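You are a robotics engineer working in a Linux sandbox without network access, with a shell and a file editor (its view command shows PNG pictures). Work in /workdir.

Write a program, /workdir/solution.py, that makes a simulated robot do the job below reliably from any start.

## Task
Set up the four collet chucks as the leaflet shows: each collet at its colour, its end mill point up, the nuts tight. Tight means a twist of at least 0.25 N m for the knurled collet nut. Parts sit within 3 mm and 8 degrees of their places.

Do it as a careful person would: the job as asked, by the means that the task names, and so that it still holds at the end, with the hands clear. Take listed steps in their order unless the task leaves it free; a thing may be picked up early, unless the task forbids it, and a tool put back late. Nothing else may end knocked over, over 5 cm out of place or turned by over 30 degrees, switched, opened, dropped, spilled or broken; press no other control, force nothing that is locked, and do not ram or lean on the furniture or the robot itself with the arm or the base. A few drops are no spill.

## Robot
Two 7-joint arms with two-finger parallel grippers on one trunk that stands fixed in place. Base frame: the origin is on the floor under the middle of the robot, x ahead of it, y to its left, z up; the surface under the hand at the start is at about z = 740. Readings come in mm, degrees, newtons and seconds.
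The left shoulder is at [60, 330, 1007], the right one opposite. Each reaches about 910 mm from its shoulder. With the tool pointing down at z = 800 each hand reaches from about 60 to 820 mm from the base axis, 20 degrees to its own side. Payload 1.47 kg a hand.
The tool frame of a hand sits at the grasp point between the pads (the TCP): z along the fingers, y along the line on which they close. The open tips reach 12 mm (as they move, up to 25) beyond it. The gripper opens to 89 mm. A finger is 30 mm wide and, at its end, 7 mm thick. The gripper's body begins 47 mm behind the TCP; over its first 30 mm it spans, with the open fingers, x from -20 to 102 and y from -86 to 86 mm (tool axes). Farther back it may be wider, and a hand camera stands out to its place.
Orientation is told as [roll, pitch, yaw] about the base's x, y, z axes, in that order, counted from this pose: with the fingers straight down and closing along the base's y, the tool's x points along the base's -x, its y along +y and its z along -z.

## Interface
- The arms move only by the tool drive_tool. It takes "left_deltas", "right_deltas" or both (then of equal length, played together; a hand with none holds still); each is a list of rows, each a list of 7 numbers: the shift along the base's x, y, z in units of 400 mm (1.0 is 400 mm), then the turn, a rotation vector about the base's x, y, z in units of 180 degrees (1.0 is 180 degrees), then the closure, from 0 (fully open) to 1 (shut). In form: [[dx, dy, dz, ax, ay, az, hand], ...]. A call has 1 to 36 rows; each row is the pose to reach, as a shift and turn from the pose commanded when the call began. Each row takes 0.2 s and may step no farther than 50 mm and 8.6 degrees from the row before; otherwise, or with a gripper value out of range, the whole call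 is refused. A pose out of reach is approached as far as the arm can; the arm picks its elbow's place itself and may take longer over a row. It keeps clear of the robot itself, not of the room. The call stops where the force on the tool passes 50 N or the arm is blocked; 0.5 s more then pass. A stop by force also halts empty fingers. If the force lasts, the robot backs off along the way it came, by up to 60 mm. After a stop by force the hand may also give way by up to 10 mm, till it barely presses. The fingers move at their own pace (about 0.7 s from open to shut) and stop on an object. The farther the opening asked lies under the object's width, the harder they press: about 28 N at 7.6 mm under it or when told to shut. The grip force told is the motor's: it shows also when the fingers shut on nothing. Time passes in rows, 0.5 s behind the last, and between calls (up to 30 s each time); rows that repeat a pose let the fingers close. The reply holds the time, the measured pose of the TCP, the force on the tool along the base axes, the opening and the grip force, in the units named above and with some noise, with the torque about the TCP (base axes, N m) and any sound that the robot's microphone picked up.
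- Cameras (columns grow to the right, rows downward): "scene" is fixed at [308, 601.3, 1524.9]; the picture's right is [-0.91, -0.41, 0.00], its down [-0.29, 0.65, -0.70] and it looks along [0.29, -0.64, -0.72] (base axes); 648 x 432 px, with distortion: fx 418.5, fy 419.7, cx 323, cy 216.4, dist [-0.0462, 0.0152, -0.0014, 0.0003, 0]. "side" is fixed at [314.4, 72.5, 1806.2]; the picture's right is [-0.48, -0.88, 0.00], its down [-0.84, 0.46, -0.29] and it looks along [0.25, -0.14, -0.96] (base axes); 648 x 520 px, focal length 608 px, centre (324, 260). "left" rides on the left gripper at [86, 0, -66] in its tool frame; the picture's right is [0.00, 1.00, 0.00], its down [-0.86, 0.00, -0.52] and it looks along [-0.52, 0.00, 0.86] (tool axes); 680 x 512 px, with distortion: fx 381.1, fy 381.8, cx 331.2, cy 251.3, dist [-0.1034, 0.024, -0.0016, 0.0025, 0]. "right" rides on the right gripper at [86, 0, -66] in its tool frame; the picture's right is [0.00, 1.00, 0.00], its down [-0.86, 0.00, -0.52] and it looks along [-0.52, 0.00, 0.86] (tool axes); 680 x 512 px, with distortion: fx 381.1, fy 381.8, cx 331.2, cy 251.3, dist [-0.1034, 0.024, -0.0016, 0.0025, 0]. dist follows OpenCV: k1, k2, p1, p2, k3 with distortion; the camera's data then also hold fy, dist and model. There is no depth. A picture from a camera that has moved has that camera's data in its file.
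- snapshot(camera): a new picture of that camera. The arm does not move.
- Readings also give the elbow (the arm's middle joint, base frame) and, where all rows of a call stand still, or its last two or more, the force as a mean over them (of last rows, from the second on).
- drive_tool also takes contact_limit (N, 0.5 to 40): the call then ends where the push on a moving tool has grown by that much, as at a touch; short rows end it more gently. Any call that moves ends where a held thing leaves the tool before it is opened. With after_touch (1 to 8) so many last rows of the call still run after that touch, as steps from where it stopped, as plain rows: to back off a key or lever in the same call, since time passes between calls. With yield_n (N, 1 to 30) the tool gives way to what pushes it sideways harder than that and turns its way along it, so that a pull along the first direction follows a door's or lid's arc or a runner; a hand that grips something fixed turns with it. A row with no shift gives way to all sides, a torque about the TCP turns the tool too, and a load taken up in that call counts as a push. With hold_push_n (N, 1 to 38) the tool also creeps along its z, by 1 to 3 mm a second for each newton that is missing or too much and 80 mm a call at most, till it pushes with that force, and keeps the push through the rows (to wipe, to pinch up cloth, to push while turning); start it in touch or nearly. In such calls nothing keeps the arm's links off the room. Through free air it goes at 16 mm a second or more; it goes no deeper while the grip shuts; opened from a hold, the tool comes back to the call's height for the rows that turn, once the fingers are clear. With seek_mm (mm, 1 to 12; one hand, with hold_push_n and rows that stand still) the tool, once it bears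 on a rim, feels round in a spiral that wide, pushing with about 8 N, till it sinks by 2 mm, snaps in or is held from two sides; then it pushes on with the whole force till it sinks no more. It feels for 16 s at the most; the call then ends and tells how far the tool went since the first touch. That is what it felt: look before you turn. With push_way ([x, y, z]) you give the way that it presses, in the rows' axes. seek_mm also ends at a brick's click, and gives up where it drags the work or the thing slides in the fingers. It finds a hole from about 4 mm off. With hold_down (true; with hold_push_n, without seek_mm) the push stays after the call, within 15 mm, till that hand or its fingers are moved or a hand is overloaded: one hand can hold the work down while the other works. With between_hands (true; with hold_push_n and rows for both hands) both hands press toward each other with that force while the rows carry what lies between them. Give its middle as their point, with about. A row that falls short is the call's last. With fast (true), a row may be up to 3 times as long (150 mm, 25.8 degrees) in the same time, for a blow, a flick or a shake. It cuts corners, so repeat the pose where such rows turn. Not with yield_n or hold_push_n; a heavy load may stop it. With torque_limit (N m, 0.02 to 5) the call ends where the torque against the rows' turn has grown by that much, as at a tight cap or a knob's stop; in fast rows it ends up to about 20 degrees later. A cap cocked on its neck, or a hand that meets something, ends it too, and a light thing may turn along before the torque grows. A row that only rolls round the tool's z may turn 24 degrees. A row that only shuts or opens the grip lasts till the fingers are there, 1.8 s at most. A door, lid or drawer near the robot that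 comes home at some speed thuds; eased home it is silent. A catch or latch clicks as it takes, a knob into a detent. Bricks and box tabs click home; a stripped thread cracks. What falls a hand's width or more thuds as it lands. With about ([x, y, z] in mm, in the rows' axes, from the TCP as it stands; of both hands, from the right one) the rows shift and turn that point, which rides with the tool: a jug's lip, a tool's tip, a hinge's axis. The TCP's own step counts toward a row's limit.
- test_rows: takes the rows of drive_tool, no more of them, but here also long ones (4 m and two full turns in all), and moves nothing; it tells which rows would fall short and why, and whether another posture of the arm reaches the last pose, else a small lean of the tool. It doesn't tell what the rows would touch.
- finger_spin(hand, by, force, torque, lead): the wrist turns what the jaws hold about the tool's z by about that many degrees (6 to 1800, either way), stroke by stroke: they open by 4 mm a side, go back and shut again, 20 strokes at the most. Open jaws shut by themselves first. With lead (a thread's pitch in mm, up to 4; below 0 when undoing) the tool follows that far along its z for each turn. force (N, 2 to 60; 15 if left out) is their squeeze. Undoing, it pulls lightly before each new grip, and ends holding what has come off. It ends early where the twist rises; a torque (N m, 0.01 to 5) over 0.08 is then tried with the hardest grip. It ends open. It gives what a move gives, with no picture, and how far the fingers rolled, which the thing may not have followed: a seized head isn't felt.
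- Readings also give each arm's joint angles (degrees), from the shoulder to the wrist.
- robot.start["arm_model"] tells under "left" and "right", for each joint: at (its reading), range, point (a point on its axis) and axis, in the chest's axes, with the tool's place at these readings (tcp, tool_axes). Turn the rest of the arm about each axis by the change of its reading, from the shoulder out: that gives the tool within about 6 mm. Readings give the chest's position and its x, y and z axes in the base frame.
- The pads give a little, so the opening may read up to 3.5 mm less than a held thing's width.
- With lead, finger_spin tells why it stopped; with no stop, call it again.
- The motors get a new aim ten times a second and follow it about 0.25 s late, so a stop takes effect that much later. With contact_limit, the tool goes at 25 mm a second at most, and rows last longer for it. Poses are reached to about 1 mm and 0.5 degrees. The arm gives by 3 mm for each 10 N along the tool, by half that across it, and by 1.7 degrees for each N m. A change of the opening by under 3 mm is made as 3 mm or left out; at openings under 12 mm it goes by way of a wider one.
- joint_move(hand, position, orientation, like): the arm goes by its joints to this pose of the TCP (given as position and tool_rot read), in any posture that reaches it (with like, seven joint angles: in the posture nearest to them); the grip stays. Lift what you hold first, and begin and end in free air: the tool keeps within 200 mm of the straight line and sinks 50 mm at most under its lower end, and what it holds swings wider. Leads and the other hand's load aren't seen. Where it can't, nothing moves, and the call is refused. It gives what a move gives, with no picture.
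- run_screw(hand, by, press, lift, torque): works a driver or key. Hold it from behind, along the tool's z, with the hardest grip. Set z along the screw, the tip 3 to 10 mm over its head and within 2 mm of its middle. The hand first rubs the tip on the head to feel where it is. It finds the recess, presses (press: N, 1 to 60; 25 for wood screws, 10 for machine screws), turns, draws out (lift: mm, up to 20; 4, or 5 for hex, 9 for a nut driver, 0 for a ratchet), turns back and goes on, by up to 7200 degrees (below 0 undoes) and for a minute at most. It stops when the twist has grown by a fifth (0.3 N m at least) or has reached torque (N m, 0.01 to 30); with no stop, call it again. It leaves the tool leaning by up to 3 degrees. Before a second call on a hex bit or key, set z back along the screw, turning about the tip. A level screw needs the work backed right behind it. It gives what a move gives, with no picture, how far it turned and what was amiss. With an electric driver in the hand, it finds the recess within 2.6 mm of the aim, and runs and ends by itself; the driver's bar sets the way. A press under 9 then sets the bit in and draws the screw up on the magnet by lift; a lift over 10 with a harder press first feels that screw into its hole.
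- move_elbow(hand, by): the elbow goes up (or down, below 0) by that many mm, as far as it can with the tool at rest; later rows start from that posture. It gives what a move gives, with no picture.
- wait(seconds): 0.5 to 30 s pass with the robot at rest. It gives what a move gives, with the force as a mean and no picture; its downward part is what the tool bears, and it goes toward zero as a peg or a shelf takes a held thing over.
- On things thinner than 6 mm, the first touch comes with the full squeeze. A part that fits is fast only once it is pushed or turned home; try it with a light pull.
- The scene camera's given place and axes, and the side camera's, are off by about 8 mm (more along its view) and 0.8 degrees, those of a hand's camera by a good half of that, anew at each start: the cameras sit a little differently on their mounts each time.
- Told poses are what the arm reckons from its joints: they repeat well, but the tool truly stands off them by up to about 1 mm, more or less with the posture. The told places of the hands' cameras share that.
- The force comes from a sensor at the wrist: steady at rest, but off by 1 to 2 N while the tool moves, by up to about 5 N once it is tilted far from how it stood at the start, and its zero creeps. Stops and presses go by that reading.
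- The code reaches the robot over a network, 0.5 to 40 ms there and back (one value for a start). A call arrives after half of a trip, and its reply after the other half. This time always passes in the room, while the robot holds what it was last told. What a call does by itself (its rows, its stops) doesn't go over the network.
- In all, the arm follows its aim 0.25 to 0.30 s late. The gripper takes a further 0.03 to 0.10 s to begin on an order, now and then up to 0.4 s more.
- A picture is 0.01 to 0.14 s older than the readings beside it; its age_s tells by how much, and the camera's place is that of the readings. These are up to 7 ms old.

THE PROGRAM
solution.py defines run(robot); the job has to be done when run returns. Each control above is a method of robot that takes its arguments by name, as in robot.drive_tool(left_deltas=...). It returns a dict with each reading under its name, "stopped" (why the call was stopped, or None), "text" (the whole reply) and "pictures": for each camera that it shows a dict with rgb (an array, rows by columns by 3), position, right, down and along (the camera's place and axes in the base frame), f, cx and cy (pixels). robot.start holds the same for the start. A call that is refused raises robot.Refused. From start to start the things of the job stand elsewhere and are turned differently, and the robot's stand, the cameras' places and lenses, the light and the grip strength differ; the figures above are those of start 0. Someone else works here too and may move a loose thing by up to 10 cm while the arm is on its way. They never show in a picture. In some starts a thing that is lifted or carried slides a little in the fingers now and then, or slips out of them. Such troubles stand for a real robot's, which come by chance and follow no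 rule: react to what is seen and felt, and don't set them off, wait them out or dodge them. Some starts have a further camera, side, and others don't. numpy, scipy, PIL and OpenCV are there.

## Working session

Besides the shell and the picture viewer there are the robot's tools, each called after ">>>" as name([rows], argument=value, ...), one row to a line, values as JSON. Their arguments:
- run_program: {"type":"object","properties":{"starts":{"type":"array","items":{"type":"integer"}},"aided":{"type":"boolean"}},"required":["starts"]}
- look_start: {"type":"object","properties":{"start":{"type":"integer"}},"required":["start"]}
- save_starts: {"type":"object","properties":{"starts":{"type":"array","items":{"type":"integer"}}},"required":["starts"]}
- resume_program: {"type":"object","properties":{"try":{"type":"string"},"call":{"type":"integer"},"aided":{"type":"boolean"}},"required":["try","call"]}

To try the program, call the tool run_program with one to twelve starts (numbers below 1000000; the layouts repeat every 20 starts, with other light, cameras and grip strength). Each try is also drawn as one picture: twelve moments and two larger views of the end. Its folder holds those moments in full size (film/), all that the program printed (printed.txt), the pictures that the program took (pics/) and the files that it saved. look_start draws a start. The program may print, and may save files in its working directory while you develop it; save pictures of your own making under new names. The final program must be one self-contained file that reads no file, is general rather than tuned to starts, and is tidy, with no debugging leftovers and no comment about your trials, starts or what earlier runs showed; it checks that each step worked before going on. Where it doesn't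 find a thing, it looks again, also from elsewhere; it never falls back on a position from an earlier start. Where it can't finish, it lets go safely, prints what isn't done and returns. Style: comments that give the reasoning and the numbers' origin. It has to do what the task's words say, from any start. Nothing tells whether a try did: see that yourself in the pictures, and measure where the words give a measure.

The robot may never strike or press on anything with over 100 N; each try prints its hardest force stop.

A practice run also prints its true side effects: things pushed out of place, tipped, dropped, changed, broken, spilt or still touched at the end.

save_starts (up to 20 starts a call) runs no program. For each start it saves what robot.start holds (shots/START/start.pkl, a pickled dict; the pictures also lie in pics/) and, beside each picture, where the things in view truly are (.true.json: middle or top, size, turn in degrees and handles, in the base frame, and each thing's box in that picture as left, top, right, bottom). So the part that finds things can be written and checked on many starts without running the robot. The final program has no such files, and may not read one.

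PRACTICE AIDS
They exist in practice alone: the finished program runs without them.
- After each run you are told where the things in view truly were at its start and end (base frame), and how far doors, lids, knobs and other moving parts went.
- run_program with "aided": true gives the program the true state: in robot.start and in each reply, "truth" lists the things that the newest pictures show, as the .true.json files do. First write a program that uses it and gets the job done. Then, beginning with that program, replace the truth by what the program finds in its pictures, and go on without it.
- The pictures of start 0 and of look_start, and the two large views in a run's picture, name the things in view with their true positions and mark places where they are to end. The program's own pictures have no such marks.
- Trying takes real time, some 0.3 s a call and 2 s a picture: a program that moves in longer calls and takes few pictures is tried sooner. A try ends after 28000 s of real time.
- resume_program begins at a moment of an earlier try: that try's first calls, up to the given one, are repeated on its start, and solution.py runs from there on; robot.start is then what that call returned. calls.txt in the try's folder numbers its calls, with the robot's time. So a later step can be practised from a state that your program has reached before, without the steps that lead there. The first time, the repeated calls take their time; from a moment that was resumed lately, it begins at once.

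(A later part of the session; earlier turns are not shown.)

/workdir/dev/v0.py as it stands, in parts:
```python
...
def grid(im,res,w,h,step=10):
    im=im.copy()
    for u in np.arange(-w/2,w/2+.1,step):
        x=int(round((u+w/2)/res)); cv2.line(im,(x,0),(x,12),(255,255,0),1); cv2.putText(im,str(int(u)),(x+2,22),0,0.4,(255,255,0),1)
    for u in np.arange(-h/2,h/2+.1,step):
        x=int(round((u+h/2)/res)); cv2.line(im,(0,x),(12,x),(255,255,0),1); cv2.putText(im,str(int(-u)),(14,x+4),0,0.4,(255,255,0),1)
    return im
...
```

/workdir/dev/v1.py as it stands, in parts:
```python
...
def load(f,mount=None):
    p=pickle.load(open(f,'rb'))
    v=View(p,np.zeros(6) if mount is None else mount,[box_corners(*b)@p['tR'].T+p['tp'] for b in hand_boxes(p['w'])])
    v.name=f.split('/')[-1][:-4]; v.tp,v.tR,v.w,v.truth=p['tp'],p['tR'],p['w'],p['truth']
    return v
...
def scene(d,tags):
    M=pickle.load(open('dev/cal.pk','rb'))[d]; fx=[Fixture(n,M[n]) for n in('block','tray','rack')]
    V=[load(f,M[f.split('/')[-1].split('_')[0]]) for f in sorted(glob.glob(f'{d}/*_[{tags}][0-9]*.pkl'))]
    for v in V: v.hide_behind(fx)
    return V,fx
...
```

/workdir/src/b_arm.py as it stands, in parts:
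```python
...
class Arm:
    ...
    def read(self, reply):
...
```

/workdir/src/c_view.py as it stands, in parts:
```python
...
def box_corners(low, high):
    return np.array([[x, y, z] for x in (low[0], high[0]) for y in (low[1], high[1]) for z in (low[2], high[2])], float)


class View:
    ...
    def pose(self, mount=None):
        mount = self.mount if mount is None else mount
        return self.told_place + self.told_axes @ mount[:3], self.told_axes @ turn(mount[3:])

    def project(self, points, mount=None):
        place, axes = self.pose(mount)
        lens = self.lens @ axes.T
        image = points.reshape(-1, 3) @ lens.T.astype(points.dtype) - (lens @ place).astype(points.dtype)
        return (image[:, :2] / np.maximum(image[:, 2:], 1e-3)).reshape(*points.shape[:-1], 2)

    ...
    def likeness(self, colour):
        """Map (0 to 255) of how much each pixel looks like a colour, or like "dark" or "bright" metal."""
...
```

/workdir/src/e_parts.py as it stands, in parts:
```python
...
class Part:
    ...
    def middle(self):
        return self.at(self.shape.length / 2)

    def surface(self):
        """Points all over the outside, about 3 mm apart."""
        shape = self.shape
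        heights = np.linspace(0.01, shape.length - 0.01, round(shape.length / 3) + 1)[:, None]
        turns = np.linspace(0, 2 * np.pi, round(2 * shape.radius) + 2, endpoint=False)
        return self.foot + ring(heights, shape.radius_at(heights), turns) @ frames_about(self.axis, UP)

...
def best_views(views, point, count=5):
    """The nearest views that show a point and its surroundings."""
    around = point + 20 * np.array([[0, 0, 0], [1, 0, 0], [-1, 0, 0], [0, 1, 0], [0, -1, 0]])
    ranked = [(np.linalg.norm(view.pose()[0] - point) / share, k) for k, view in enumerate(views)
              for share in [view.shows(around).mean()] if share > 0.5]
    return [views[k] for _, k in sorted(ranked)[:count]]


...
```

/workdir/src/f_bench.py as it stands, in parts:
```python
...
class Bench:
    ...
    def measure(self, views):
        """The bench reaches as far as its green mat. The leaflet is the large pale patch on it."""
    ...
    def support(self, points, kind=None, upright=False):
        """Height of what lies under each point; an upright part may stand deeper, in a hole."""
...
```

View /workdir/dev/v.png

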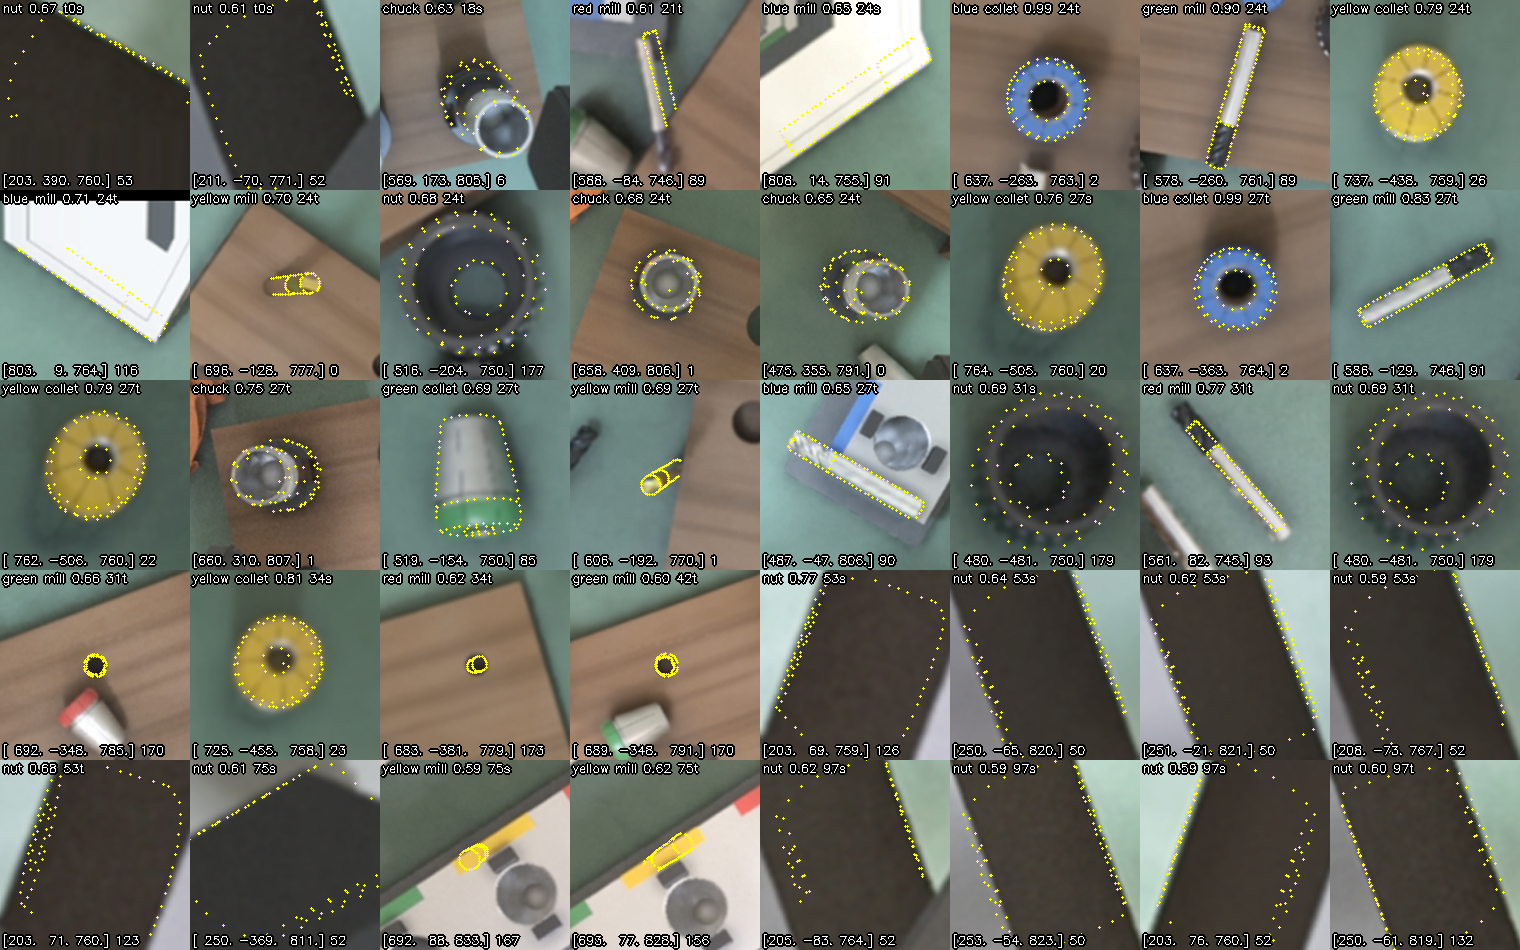

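```bash
cd /workdir; python3 - <<'E'
import pickle
s=pickle.load(open('/workdir/shots/0/start.pkl','rb')); m=s['arm_model']['left']; print(m['at'],m['axis'],m['point'])
E
cat dev/t5.py; cat runs/012_start0/printed.txt | cut -c1-220 | head -50
cat > dev/ex19.py <<'E'
# marker recall: rank of the first spot near each true marker
exec(open('dev/v1.py').read())
import collections
M=pickle.load(open('dev/cal.pk','rb')); B=Bench(); inst=pickle.load(open('dev/inst.pk','rb'))
def volume(views,colour,low,high):
    cell=3.0; size=tuple(int(n) for n in (high-low)[::-1]/cell); heights=np.arange(TABLE+3,905,6.0); out=[]
    for z in heights:
        T=np.zeros(size[::-1],np.float32); Q=T.copy(); S=T.copy()
        for view in views:
            place,axes=view.pose(); plane=view.lens@axes.T@np.c_[[0,cell,0],[cell,0,0],np.r_[low,z]-place]
            shown=cv2.warpPerspective(view.cover,plane,size,flags=cv2.WARP_INVERSE_MAP,borderValue=255)<z-700
            v=cv2.warpPerspective(view.likeness(colour),plane,size,flags=cv2.WARP_INVERSE_MAP|cv2.INTER_LINEAR).astype(np.float32)/255
            T+=shown*v; Q+=shown*np.log(v+.1); S+=shown
        out.append((T/(S+.7),(np.exp((Q+.5*np.log(.1))/(S+.5))-.1),S))
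    return heights,out
def spots(heights,out,radius,low,mode):
    L=[]
    for m,g,S in out:
        x=g if mode[0]=='g' else m
        if mode[1]=='d':
            a,b=(cv2.GaussianBlur(x,(0,0),k*radius/3) for k in(.65,1.6)); r=a-.9*b
        else:
            s=.7*radius/3; a=cv2.GaussianBlur(x,(0,0),s); xx,yy,xy=(cv2.Sobel(a,-1,i,j)/4 for i,j in((2,0),(0,2),(1,1)))
            r=np.sqrt(np.maximum(xx*yy-xy*xy,0))*(xx<0)*max(s,.9)**2
        L.append(r*(S>1))
    vol=np.array(L); span=2*round(max(radius,6)/3)+1
    pk=np.argwhere((vol==ndimage.maximum_filter(vol,(5,span,span)))&(vol>.01)); pk=pk[np.argsort(-vol[tuple(pk.T)])]
    P=np.c_[low+3*pk[:,1:],heights[pk[:,0]]]
    return P[(B.leaflet[B.cell(P+[10,0,0])]==0)&(P[:,2]>B.support(P)+1)]
R=collections.defaultdict(list)
for d in M:
  for tags,tg in(('s','so'),('t','tc')):
    I=[i for i in inst if i[0]==d and i[1]==tg]
    if not I: continue
    V,fx=scene(d,tags); B.fixtures={f.name:f for f in fx}; B.measure(V); low=np.array([270,B.low[1]]); high=np.array([820,B.high[1]]); vols={}; cache={}
    for _,_,name,foot,axis,tilt,e,c in I:
        sh=B.shapes[name]
        if len(best_views(V,foot+axis*sh.length/2))<2: continue
        att='up' if tilt<40 else 'down' if tilt>140 else 'lie'
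        for col,h,r in sh.markers+{'chuck':[('grey',98,15),('dark',57,11)],'mill':[('bright',3,sh.radius)]}.get(sh.kind,[]):
            if sh.kind=='collet' and (col=='bright')!=(att=='down'): continue
            if h==3 and att=='up': continue
            if col not in vols: vols[col]=volume(V,col,low,high)
            for mode in('md','mh','gd','gh'):
                if (col,r,mode) not in cache: cache[col,r,mode]=spots(*vols[col],r,low,mode)
                P=cache[col,r,mode]; k=np.nonzero(np.linalg.norm((P-foot-h*axis)*[1,1,.6],axis=1)<(13 if sh.kind in('chuck','nut') else 9))[0]
                R[(name if sh.kind=='mill' else sh.kind,att,col if col not in COLOURS else 'c',h if sh.kind=='mill' else r,mode)].append(k[0] if len(k) else 99)
for k in sorted(R):
    a=np.sort(R[k]); 
    if k[4]=='md': print('\n',k[:4],len(a),end=' ')
    print(k[4],int(np.median(a)),a[-4:],end=' ')
E
OMP_NUM_THREADS=1 python3 dev/ex19.py
```

```text
[37.18, -10.93, 1.81, 107.5, 0.39, 83.34, -141.1] [[0.0, 0.0, -1.0], [0.6043, 0.7967, 0.0], [0.1511, -0.1146, -0.9818], [0.6288, 0.7776, 0.006], [-0.7729, 0.6241, 0.1145], [0.6282, 0.7781, -0.0007], [-0.0007, 0.0015, 1.0]] [[60.0, 330.0, 0.0], [60.0, 330.0, 0.0], [15.7, 363.6, 287.7], [55.8, 331.1, 297.6], [327.1, 111.4, 335.4], [327.1, 111.4, 335.4], [386.3, 63.5, 238.5]]
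def run(robot):
    L=Arm(robot,'left'); R=Arm(robot,'right')
    p=np.array([400,330,1050.]); L.joint_move(p,tool_axes(180),L.posture(p,tool_axes(180)))
    for k,(p,yaw,lean) in enumerate([([600,0,950],211,0),([620,0,950],211,70)]):
        p=np.array(p,float); T=tool_axes(yaw,lean); R.joint_move(p,T,R.posture(p,T)); st(R)
        pic=snap(R,f'arm{k}','side'); pickle.dump(R.forward(R.q),open(f'fk{k}.pk','wb')); snap(R,f'arm{k}s','scene'); snap(R,f'arm{k}l','left')
 right t 7.3 p [600.4  -0.4 950.1] d [0. 0. 0.] q [32 34  0 73  0 73  0] w 88.9 F [0.1 0.3 0.2] M [-0.05  0.01  0.  ] 
 right t 10.4 p [619.4   0.1 949.8] d [0. 0. 0.] q [ 29  27   2 129   0 -46  -1] w 88.9 F [ 0.5 -0.3 -1.3] M [ 0.13 -0.12  0.03] 
gd 3 [ 2  3  3 87] gh 0 [ 0  0  1 29] 
 ('blue mill', 'lie', 'bright', 3) 5 md 1 [ 0  1  2 84] mh 0 [ 0  0  2 19] gd 21 [ 9 21 72 99] gh 5 [ 3  5  6 20] 
 ('blue mill', 'lie', 'bright', 70.0) 5 md 10 [ 8 10 10 57] mh 3 [ 2  3  5 22] gd 5 [11 13 17 18] gh 0 [0 0 0 0] 
 ('blue mill', 'up', 'bright', 70.0) 14 md 0 [4 4 4 6] mh 0 [0 0 0 0] gd 99 [99 99 99 99] gh 99 [99 99 99 99] 
 ('chuck', 'lie', 'dark', 11) 10 md 99 [99 99 99 99] mh 99 [99 99 99 99] gd 99 [99 99 99 99] gh 99 [99 99 99 99] 
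 ('chuck', 'lie', 'dark', 16) 10 md 99 [99 99 99 99] mh 99 [99 99 99 99] gd 55 [99 99 99 99] gh 10 [12 16 40 99] 
 ('chuck', 'lie', 'grey', 15) 10 md 56 [99 99 99 99] mh 10 [ 13  13  58 176] gd 99 [99 99 99 99] gh 99 [99 99 99 99] 
 ('chuck', 'up', 'dark', 11) 64 md 99 [99 99 99 99] mh 99 [99 99 99 99] gd 99 [99 99 99 99] gh 99 [99 99 99 99] 
 ('chuck', 'up', 'dark', 16) 64 md 15 [99 99 99 99] mh 99 [99 99 99 99] gd 9 [99 99 99 99] gh 8 [46 99 99 99] 
 ('chuck', 'up', 'grey', 15) 64 md 7 [99 99 99 99] mh 8 [99 99 99 99] gd 106 [ 32 181] gh 126 [ 35 218] 
 ('collet', 'down', 'bright', 7) 2 md 90 [ 20 161] mh 92 [ 17 167] gd 0 [0 0 0 0] gh 0 [0 0 0 0] 
 ('collet', 'lie', 'c', 9) 9 md 0 [0 0 0 0] mh 0 [0 0 0 0] gd 0 [99 99 99 99] gh 0 [99 99 99 99] 
 ('collet', 'up', 'c', 9) 62 md 0 [99 99 99 99] mh 0 [99 99 99 99] gd 37 [ 3 72] gh 13 [ 2 25] 
 ('green mill', 'lie', 'bright', 3) 2 md 35 [ 3 68] mh 9 [ 3 15] gd 0 [0 0] gh 1 [1 2] 
 ('green mill', 'lie', 'dark', 61.0) 2 md 0 [0 1] mh 3 [2 4] gd 4 [99 99 99 99] gh 3 [13 99 99 99] 
 ('green mill', 'up', 'dark', 61.0) 17 md 1 [99 99 99 99] mh 2 [ 5 24 99 99] gd 0 [0 0 1 2] gh 0 [ 0  1  3 99] 
 ('nut', 'down', 'dark', 16) 6 md 0 [0 1 1 3] mh 0 [0 1 1 1] gd 99 [99] gh 99 [99] 
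 ('nut', 'lie', 'dark', 16) 1 md 99 [99] mh 99 [99] gd 2 [ 7  7 99 99] gh 2 [99 99 99 99] 
 ('nut', 'up', 'dark', 16) 49 md 2 [ 5  7 99 99] mh 3 [11 11 99 99] gd 6 [ 1  5  7 60] gh 6 [ 0  1 12 63] 
 ('red mill', 'lie', 'bright', 3) 4 md 6 [ 0  5  7 16] mh 4 [ 0  1  7 19] gd 90 [ 19  20 160 392] gh 52 [  6  20  84 343] 
 ('red mill', 'lie', 'dark', 50.5) 4 md 48 [ 19  24  73 380] mh 38 [  5  33  43 441] gd 40 [ 93 110 119 144] gh 9 [23 27 27 48] 
 ('red mill', 'up', 'dark', 50.5) 15 md 25 [48 56 90 93] mh 7 [13 14 19 99] gd 2 [ 1  2  3 43] gh 4 [2 3 5 9] 
 ('yellow mill', 'lie', 'bright', 3) 4 md 2 [ 2  2  3 14] mh 1 [0 0 3 6] gd 0 [0 0 0 3] gh 0 [0 0 0 1] 
 ('yellow mill', 'lie', 'gold', 53.5) 4 md 0 [0 0 0 1] mh 0 [0 0 0 0] gd 0 [0 0 0 0] gh 0 [0 0 0 0] 
 ('yellow mill', 'up', 'gold', 53.5) 15 md 0 [0 0 0 0] mh 0 [0 0 0 0] 
```

```bash
cd /workdir; python3 - <<'E'
s=open('/workdir/dev/ex19.py').read()
s=s[:s.index('for k in sorted(R):')]+'''for k in sorted(R):
    a=np.sort(R[k]); 
    if k[4]=='gd': print('\\n',k[:4],len(a),end=' ')
    print(k[4],int(np.median(a)),(a>14).sum(),(a>40).sum(),end=' | ')
'''
s=s.replace("'chuck':[('grey',98,15),('dark',57,11)]","'chuck':[('grey',98,15),('grey',85,14),('bright',20,10),('bright',78,12),('grey',57,20),('dark',57,20)]").replace("[1,1,.6]","[1,1,.4]")
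open('/workdir/dev/ex19.py','w').write(s.replace("h if sh.kind=='mill' else r,mode","(h,r),mode"))
E
OMP_NUM_THREADS=1 python3 dev/ex19.py; grep -l "drag\|zig" dev/*.py runs/*/solution.py
```

```text
 ('blue mill', 'lie', 'bright', (3, np.float64(6.0))) 5 gd 3 1 1 | gh 0 1 0 | md 1 1 1 | mh 0 1 0 | 
 ('blue mill', 'lie', 'bright', (70.0, 6.0)) 5 gd 21 3 2 | gh 5 1 0 | md 10 1 1 | mh 3 1 0 | 
 ('blue mill', 'up', 'bright', (70.0, 6.0)) 14 gd 5 2 0 | gh 0 0 0 | md 0 0 0 | mh 0 0 0 | 
 ('chuck', 'lie', 'bright', (20, 10)) 10 gd 7 4 2 | gh 53 5 5 | md 2 4 3 | mh 61 6 5 | 
 ('chuck', 'lie', 'bright', (78, 12)) 10 gd 16 6 1 | gh 3 1 0 | md 12 5 1 | mh 1 1 0 | 
 ('chuck', 'lie', 'dark', (57, 16)) 10 gd 99 7 7 | gh 99 6 6 | md 99 8 8 | mh 99 6 6 | 
 ('chuck', 'lie', 'dark', (57, 20)) 10 gd 99 8 8 | gh 99 8 8 | md 99 8 8 | mh 99 8 8 | 
 ('chuck', 'lie', 'grey', (57, 20)) 10 gd 11 5 4 | gh 99 7 6 | md 14 5 4 | mh 99 9 7 | 
 ('chuck', 'lie', 'grey', (85, 14)) 10 gd 6 3 3 | gh 9 3 2 | md 9 3 2 | mh 11 2 2 | 
 ('chuck', 'lie', 'grey', (98, 15)) 10 gd 9 4 4 | gh 10 3 1 | md 33 5 5 | mh 10 2 2 | 
 ('chuck', 'up', 'bright', (20, 10)) 64 gd 99 64 64 | gh 99 64 64 | md 99 64 64 | mh 99 64 64 | 
 ('chuck', 'up', 'bright', (78, 12)) 64 gd 48 64 46 | gh 44 58 35 | md 42 63 34 | mh 20 39 17 | 
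 ('chuck', 'up', 'dark', (57, 16)) 64 gd 18 42 27 | gh 99 56 53 | md 13 25 13 | mh 99 54 53 | 
 ('chuck', 'up', 'dark', (57, 20)) 64 gd 12 15 6 | gh 99 42 39 | md 11 15 4 | mh 21 34 30 | 
 ('chuck', 'up', 'grey', (57, 20)) 64 gd 6 6 1 | gh 5 17 15 | md 5 4 1 | mh 6 19 18 | 
 ('chuck', 'up', 'grey', (85, 14)) 64 gd 5 10 7 | gh 8 17 6 | md 5 8 5 | mh 9 19 9 | 
 ('chuck', 'up', 'grey', (98, 15)) 64 gd 6 19 15 | gh 8 14 3 | md 6 15 13 | mh 8 19 6 | 
 ('collet', 'down', 'bright', (0, 7)) 2 gd 106 2 1 | gh 126 2 1 | md 90 2 1 | mh 92 2 1 | 
 ('collet', 'lie', 'c', (31, 9)) 9 gd 0 0 0 | gh 0 0 0 | md 0 0 0 | mh 0 0 0 | 
 ('collet', 'up', 'c', (31, 9)) 62 gd 0 0 0 | gh 0 7 7 | md 0 0 0 | mh 0 3 3 | 
 ('green mill', 'lie', 'bright', (3, np.float64(5.0))) 2 gd 37 1 1 | gh 13 1 0 | md 35 1 1 | mh 9 1 0 | 
 ('green mill', 'lie', 'dark', (61.0, 5.0)) 2 gd 0 0 0 | gh 1 0 0 | md 0 0 0 | mh 3 0 0 | 
 ('green mill', 'up', 'dark', (61.0, 5.0)) 17 gd 4 1 1 | gh 2 0 0 | md 1 3 2 | mh 2 1 0 | 
 ('nut', 'down', 'dark', (11, 16)) 6 gd 0 0 0 | gh 0 0 0 | md 0 0 0 | mh 0 0 0 | 
 ('nut', 'lie', 'dark', (11, 16)) 1 gd 99 1 1 | gh 14 0 0 | md 99 1 1 | mh 28 1 0 | 
 ('nut', 'up', 'dark', (11, 16)) 49 gd 2 2 2 | gh 2 6 5 | md 2 2 2 | mh 3 2 2 | 
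 ('red mill', 'lie', 'bright', (3, np.float64(3.0))) 4 gd 6 1 1 | gh 6 1 1 | md 6 1 0 | mh 4 1 0 | 
 ('red mill', 'lie', 'dark', (50.5, 3.0)) 4 gd 90 4 2 | gh 52 3 2 | md 48 4 2 | mh 38 3 2 | 
 ('red mill', 'up', 'dark', (50.5, 3.0)) 15 gd 40 11 7 | gh 9 6 1 | md 25 10 4 | mh 7 2 0 | 
 ('yellow mill', 'lie', 'bright', (3, np.float64(4.0))) 4 gd 2 1 1 | gh 4 0 0 | md 2 0 0 | mh 1 0 0 | 
 ('yellow mill', 'lie', 'gold', (53.5, 4.0)) 4 gd 0 0 0 | gh 0 0 0 | md 0 0 0 | mh 0 0 0 | 
 ('yellow mill', 'up', 'gold', (53.5, 4.0)) 15 gd 0 0 0 | gh 0 0 0 | md 0 0 0 | mh 0 0 0 | 
```

```bash
cd /workdir; cat > dev/ex19.py <<'E'
# marker recall with backdrop masks; all other true parts known
exec(open('dev/v1.py').read())
import collections
M=pickle.load(open('dev/cal.pk','rb')); B=Bench(); inst=pickle.load(open('dev/inst.pk','rb'))
def like(v,c):
    if c=='foreign':
        if c not in v.maps: v.maps[c]=255-np.maximum(v.likeness('mat'),v.likeness('wood'))
        return v.maps[c]
    return v.likeness(c)
def backdrop(v,parts):
    place,axes=v.pose(); plane=v.lens@axes.T@np.c_[[0,4,0],[4,0,0],np.r_[AREA[0],TABLE]-place]
    ok=np.all((B.grid[...,:2]>B.low+6)&(B.grid[...,:2]<B.high-6),axis=-1)&(B.leaflet==0)
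    m=cv2.warpPerspective(np.uint8(ok)*255,plane,v.free.shape[::-1],flags=cv2.INTER_NEAREST)
    b=B.fixtures['block']
    for h in [b.place(box_corners((-141,-36,-60),(141,36,2))),b.place(box_corners((-154,-57,-62),(154,57,-53)))]+[p.surface() for p in parts]:
        if np.all((h-place)@axes[:,2]>20): cv2.fillConvexPoly(m,cv2.convexHull(np.round(v.project(h)).astype(np.int32)),0)
    return np.maximum(v.cover,255-m)
def volume(views,covers,colour,low,high):
    cell=3.0; size=tuple(int(n) for n in (high-low)[::-1]/cell); heights=np.arange(TABLE+3,870,6.0); out=[]
    for z in heights:
        T=np.zeros(size[::-1],np.float32); S=T.copy()
        for view,cover in zip(views,covers):
            place,axes=view.pose(); plane=view.lens@axes.T@np.c_[[0,cell,0],[cell,0,0],np.r_[low,z]-place]
            shown=cv2.warpPerspective(cover,plane,size,flags=cv2.WARP_INVERSE_MAP,borderValue=255)<z-700
            T+=shown*cv2.warpPerspective(like(view,colour),plane,size,flags=cv2.WARP_INVERSE_MAP|cv2.INTER_LINEAR); S+=shown
        out.append((T/255/(S+.7),S))
    return heights,out
def spots(heights,out,radius,low,mode):
    L=[]
    for x,S in out:
        if mode[1]=='d':
            a,b=(cv2.GaussianBlur(x,(0,0),k*radius/3) for k in(.65,1.6)); r=a-.9*b
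        else:
            s=.7*radius/3; a=cv2.GaussianBlur(x,(0,0),s); xx,yy,xy=(cv2.Sobel(a,-1,i,j)/4 for i,j in((2,0),(0,2),(1,1)))
            r=np.sqrt(np.maximum(xx*yy-xy*xy,0))*(xx<0)*max(s,.9)**2
        L.append(r*(S>0))
    vol=np.array(L); span=2*round(max(radius,6)/3)+1
    pk=np.argwhere((vol==ndimage.maximum_filter(vol,(5,span,span)))&(vol>.01)); pk=pk[np.argsort(-vol[tuple(pk.T)])]
    P=np.c_[low+3*pk[:,1:],heights[pk[:,0]]]
    return P[(B.leaflet[B.cell(P+[10,0,0])]==0)&(P[:,2]>B.support(P)+1)]
R=collections.defaultdict(list); cv2.setNumThreads(1)
for d in list(M)[int(sys.argv[1])::2]:
  for tags,tg in(('s','so'),('t','tc')):
    I=[i for i in inst if i[0]==d and i[1]==tg]
    if not I: continue
    V,fx=scene(d,tags); B.fixtures={f.name:f for f in fx}; B.measure(V); low=np.array([270,B.low[1]]); high=np.array([820,B.high[1]])
    P=[Part(i[2],B.shapes[i[2]],i[3],i[4]) for i in I]
    for p,i in zip(P,I):
        sh=p.shape; tilt=i[5]; att='up' if tilt<40 else 'down' if tilt>140 else 'lie'
        if len(best_views(V,p.middle()))<2 or (att=='up' and abs(p.foot[2]-{'chuck':756,'nut':756}.get(sh.kind,746))<3) or (sh.kind=='collet' and att=='up'): continue
        W=[v for v in V]; C=[backdrop(v,[q for q in P if q is not p]) for v in W]; vols={}
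        for col,h,r in sh.markers+{'chuck':[('grey',64,20),('foreign',64,20),('bright',78,12)],'mill':[('bright',3,sh.radius),('foreign',sh.markers[0][1],sh.radius)],'collet':[('foreign',17,11)],'nut':[('foreign',11,16)]}.get(sh.kind,[]):
            if h==3 and att=='up': continue
            if col not in vols: vols[col]=volume(W,C,col,low,high)
            for mode in('md','mh'):
                S=spots(*vols[col],r,low,mode); k=np.nonzero(np.linalg.norm((S-p.at(h))*[1,1,.4],axis=1)<(13 if sh.kind in('chuck','nut') else 9))[0]
                R[(p.name if sh.kind=='mill' else sh.kind,att,col if col not in COLOURS else 'c',float(h),mode)].append(k[0] if len(k) else 99)
pickle.dump(R,open(f'dev/r{sys.argv[1]}.pk','wb'))
E
export OMP_NUM_THREADS=1 OPENBLAS_NUM_THREADS=1; (python3 dev/ex19.py 0 & python3 dev/ex19.py 1; wait); python3 - <<'E'
import pickle,numpy as np
A,B=(pickle.load(open(f'/workdir/dev/r{k}.pk','rb')) for k in(0,1))
for k in sorted(set(A)|set(B)):
    a=np.sort(A[k]+B[k])
    if k[4]=='md': print('\n',k[:4],len(a),end=' ')
    print(k[4],a[-7:],end=' | ')
E
```

```text
 ('blue mill', 'lie', 'bright', 3.0) 5 md [0 0 0 0 4] | mh [0 0 0 0 4] | 
 ('blue mill', 'lie', 'bright', 70.0) 5 md [1 1 3 3 4] | mh [ 1  1  1  1 99] | 
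 ('blue mill', 'lie', 'foreign', 70.0) 5 md [ 0  0  0  1 99] | mh [ 0  0 99 99 99] | 
 ('chuck', 'lie', 'bright', 78.0) 10 md [0 0 1 1 1 1 2] | mh [0 0 0 0 1 1 3] | 
 ('chuck', 'lie', 'dark', 57.0) 10 md [99 99 99 99 99 99 99] | mh [ 2  3 99 99 99 99 99] | 
 ('chuck', 'lie', 'foreign', 64.0) 10 md [0 0 1 1 1 1 9] | mh [ 4  4  7 99 99 99 99] | 
 ('chuck', 'lie', 'grey', 64.0) 10 md [ 1  1  1  1  1 99 99] | mh [99 99 99 99 99 99 99] | 
 ('chuck', 'up', 'bright', 78.0) 14 md [ 1  1  2  2  9 24 26] | mh [1 1 1 1 2 3 3] | 
 ('chuck', 'up', 'dark', 57.0) 14 md [ 2  2  5 99 99 99 99] | mh [ 6 99 99 99 99 99 99] | 
 ('chuck', 'up', 'foreign', 64.0) 14 md [0 0 0 0 1 1 1] | mh [1 1 1 1 1 1 1] | 
 ('chuck', 'up', 'grey', 64.0) 14 md [1 1 1 1 1 1 1] | mh [ 1  1  1  2  2  2 99] | 
 ('collet', 'down', 'bright', 0.0) 2 md [0 4] | mh [0 9] | 
 ('collet', 'down', 'c', 31.0) 2 md [99 99] | mh [99 99] | 
 ('collet', 'down', 'foreign', 17.0) 2 md [1 1] | mh [0 0] | 
 ('collet', 'lie', 'bright', 0.0) 9 md [99 99 99 99 99 99 99] | mh [ 1  1 99 99 99 99 99] | 
 ('collet', 'lie', 'c', 31.0) 9 md [0 0 0 0 0 0 0] | mh [0 0 0 0 0 0 0] | 
 ('collet', 'lie', 'foreign', 17.0) 9 md [ 0  0  0  0  0  1 99] | mh [ 0  1  2 99 99 99 99] | 
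 ('green mill', 'lie', 'bright', 3.0) 2 md [0 4] | mh [0 2] | 
 ('green mill', 'lie', 'dark', 61.0) 2 md [0 0] | mh [0 1] | 
 ('green mill', 'lie', 'foreign', 61.0) 2 md [0 2] | mh [0 1] | 
 ('green mill', 'up', 'dark', 61.0) 3 md [0 0 1] | mh [0 0 2] | 
 ('green mill', 'up', 'foreign', 61.0) 3 md [0 0 4] | mh [0 0 0] | 
 ('nut', 'down', 'dark', 11.0) 6 md [0 0 0 0 1 1] | mh [0 0 0 0 0 1] | 
 ('nut', 'down', 'foreign', 11.0) 6 md [0 0 0 0 0 1] | mh [0 0 0 0 0 1] | 
 ('nut', 'lie', 'dark', 11.0) 1 md [1] | mh [4] | 
 ('nut', 'lie', 'foreign', 11.0) 1 md [0] | mh [0] | 
 ('nut', 'up', 'dark', 11.0) 16 md [ 1  1  1  1  1 99 99] | mh [ 3  3  3  4  4 99 99] | 
 ('nut', 'up', 'foreign', 11.0) 16 md [0 0 0 0 0 1 1] | mh [0 0 1 1 1 1 1] | 
 ('red mill', 'lie', 'bright', 3.0) 4 md [ 0  1  6 99] | mh [ 0  0 40 99] | 
 ('red mill', 'lie', 'dark', 50.5) 4 md [  4   9  39 235] | mh [  1  17  26 317] | 
 ('red mill', 'lie', 'foreign', 50.5) 4 md [0 0 0 0] | mh [0 0 0 1] | 
 ('red mill', 'up', 'dark', 50.5) 2 md [1 6] | mh [2 4] | 
 ('red mill', 'up', 'foreign', 50.5) 2 md [0 9] | mh [1 3] | 
 ('yellow mill', 'lie', 'bright', 3.0) 4 md [0 1 1 1] | mh [0 1 1 3] | 
 ('yellow mill', 'lie', 'foreign', 53.5) 4 md [0 0 0 0] | mh [0 0 0 0] | 
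 ('yellow mill', 'lie', 'gold', 53.5) 4 md [0 0 0 0] | mh [0 0 0 0] | 
 ('yellow mill', 'up', 'foreign', 53.5) 1 md [0] | mh [0] | 
 ('yellow mill', 'up', 'gold', 53.5) 1 md [0] | mh [0] | 
```

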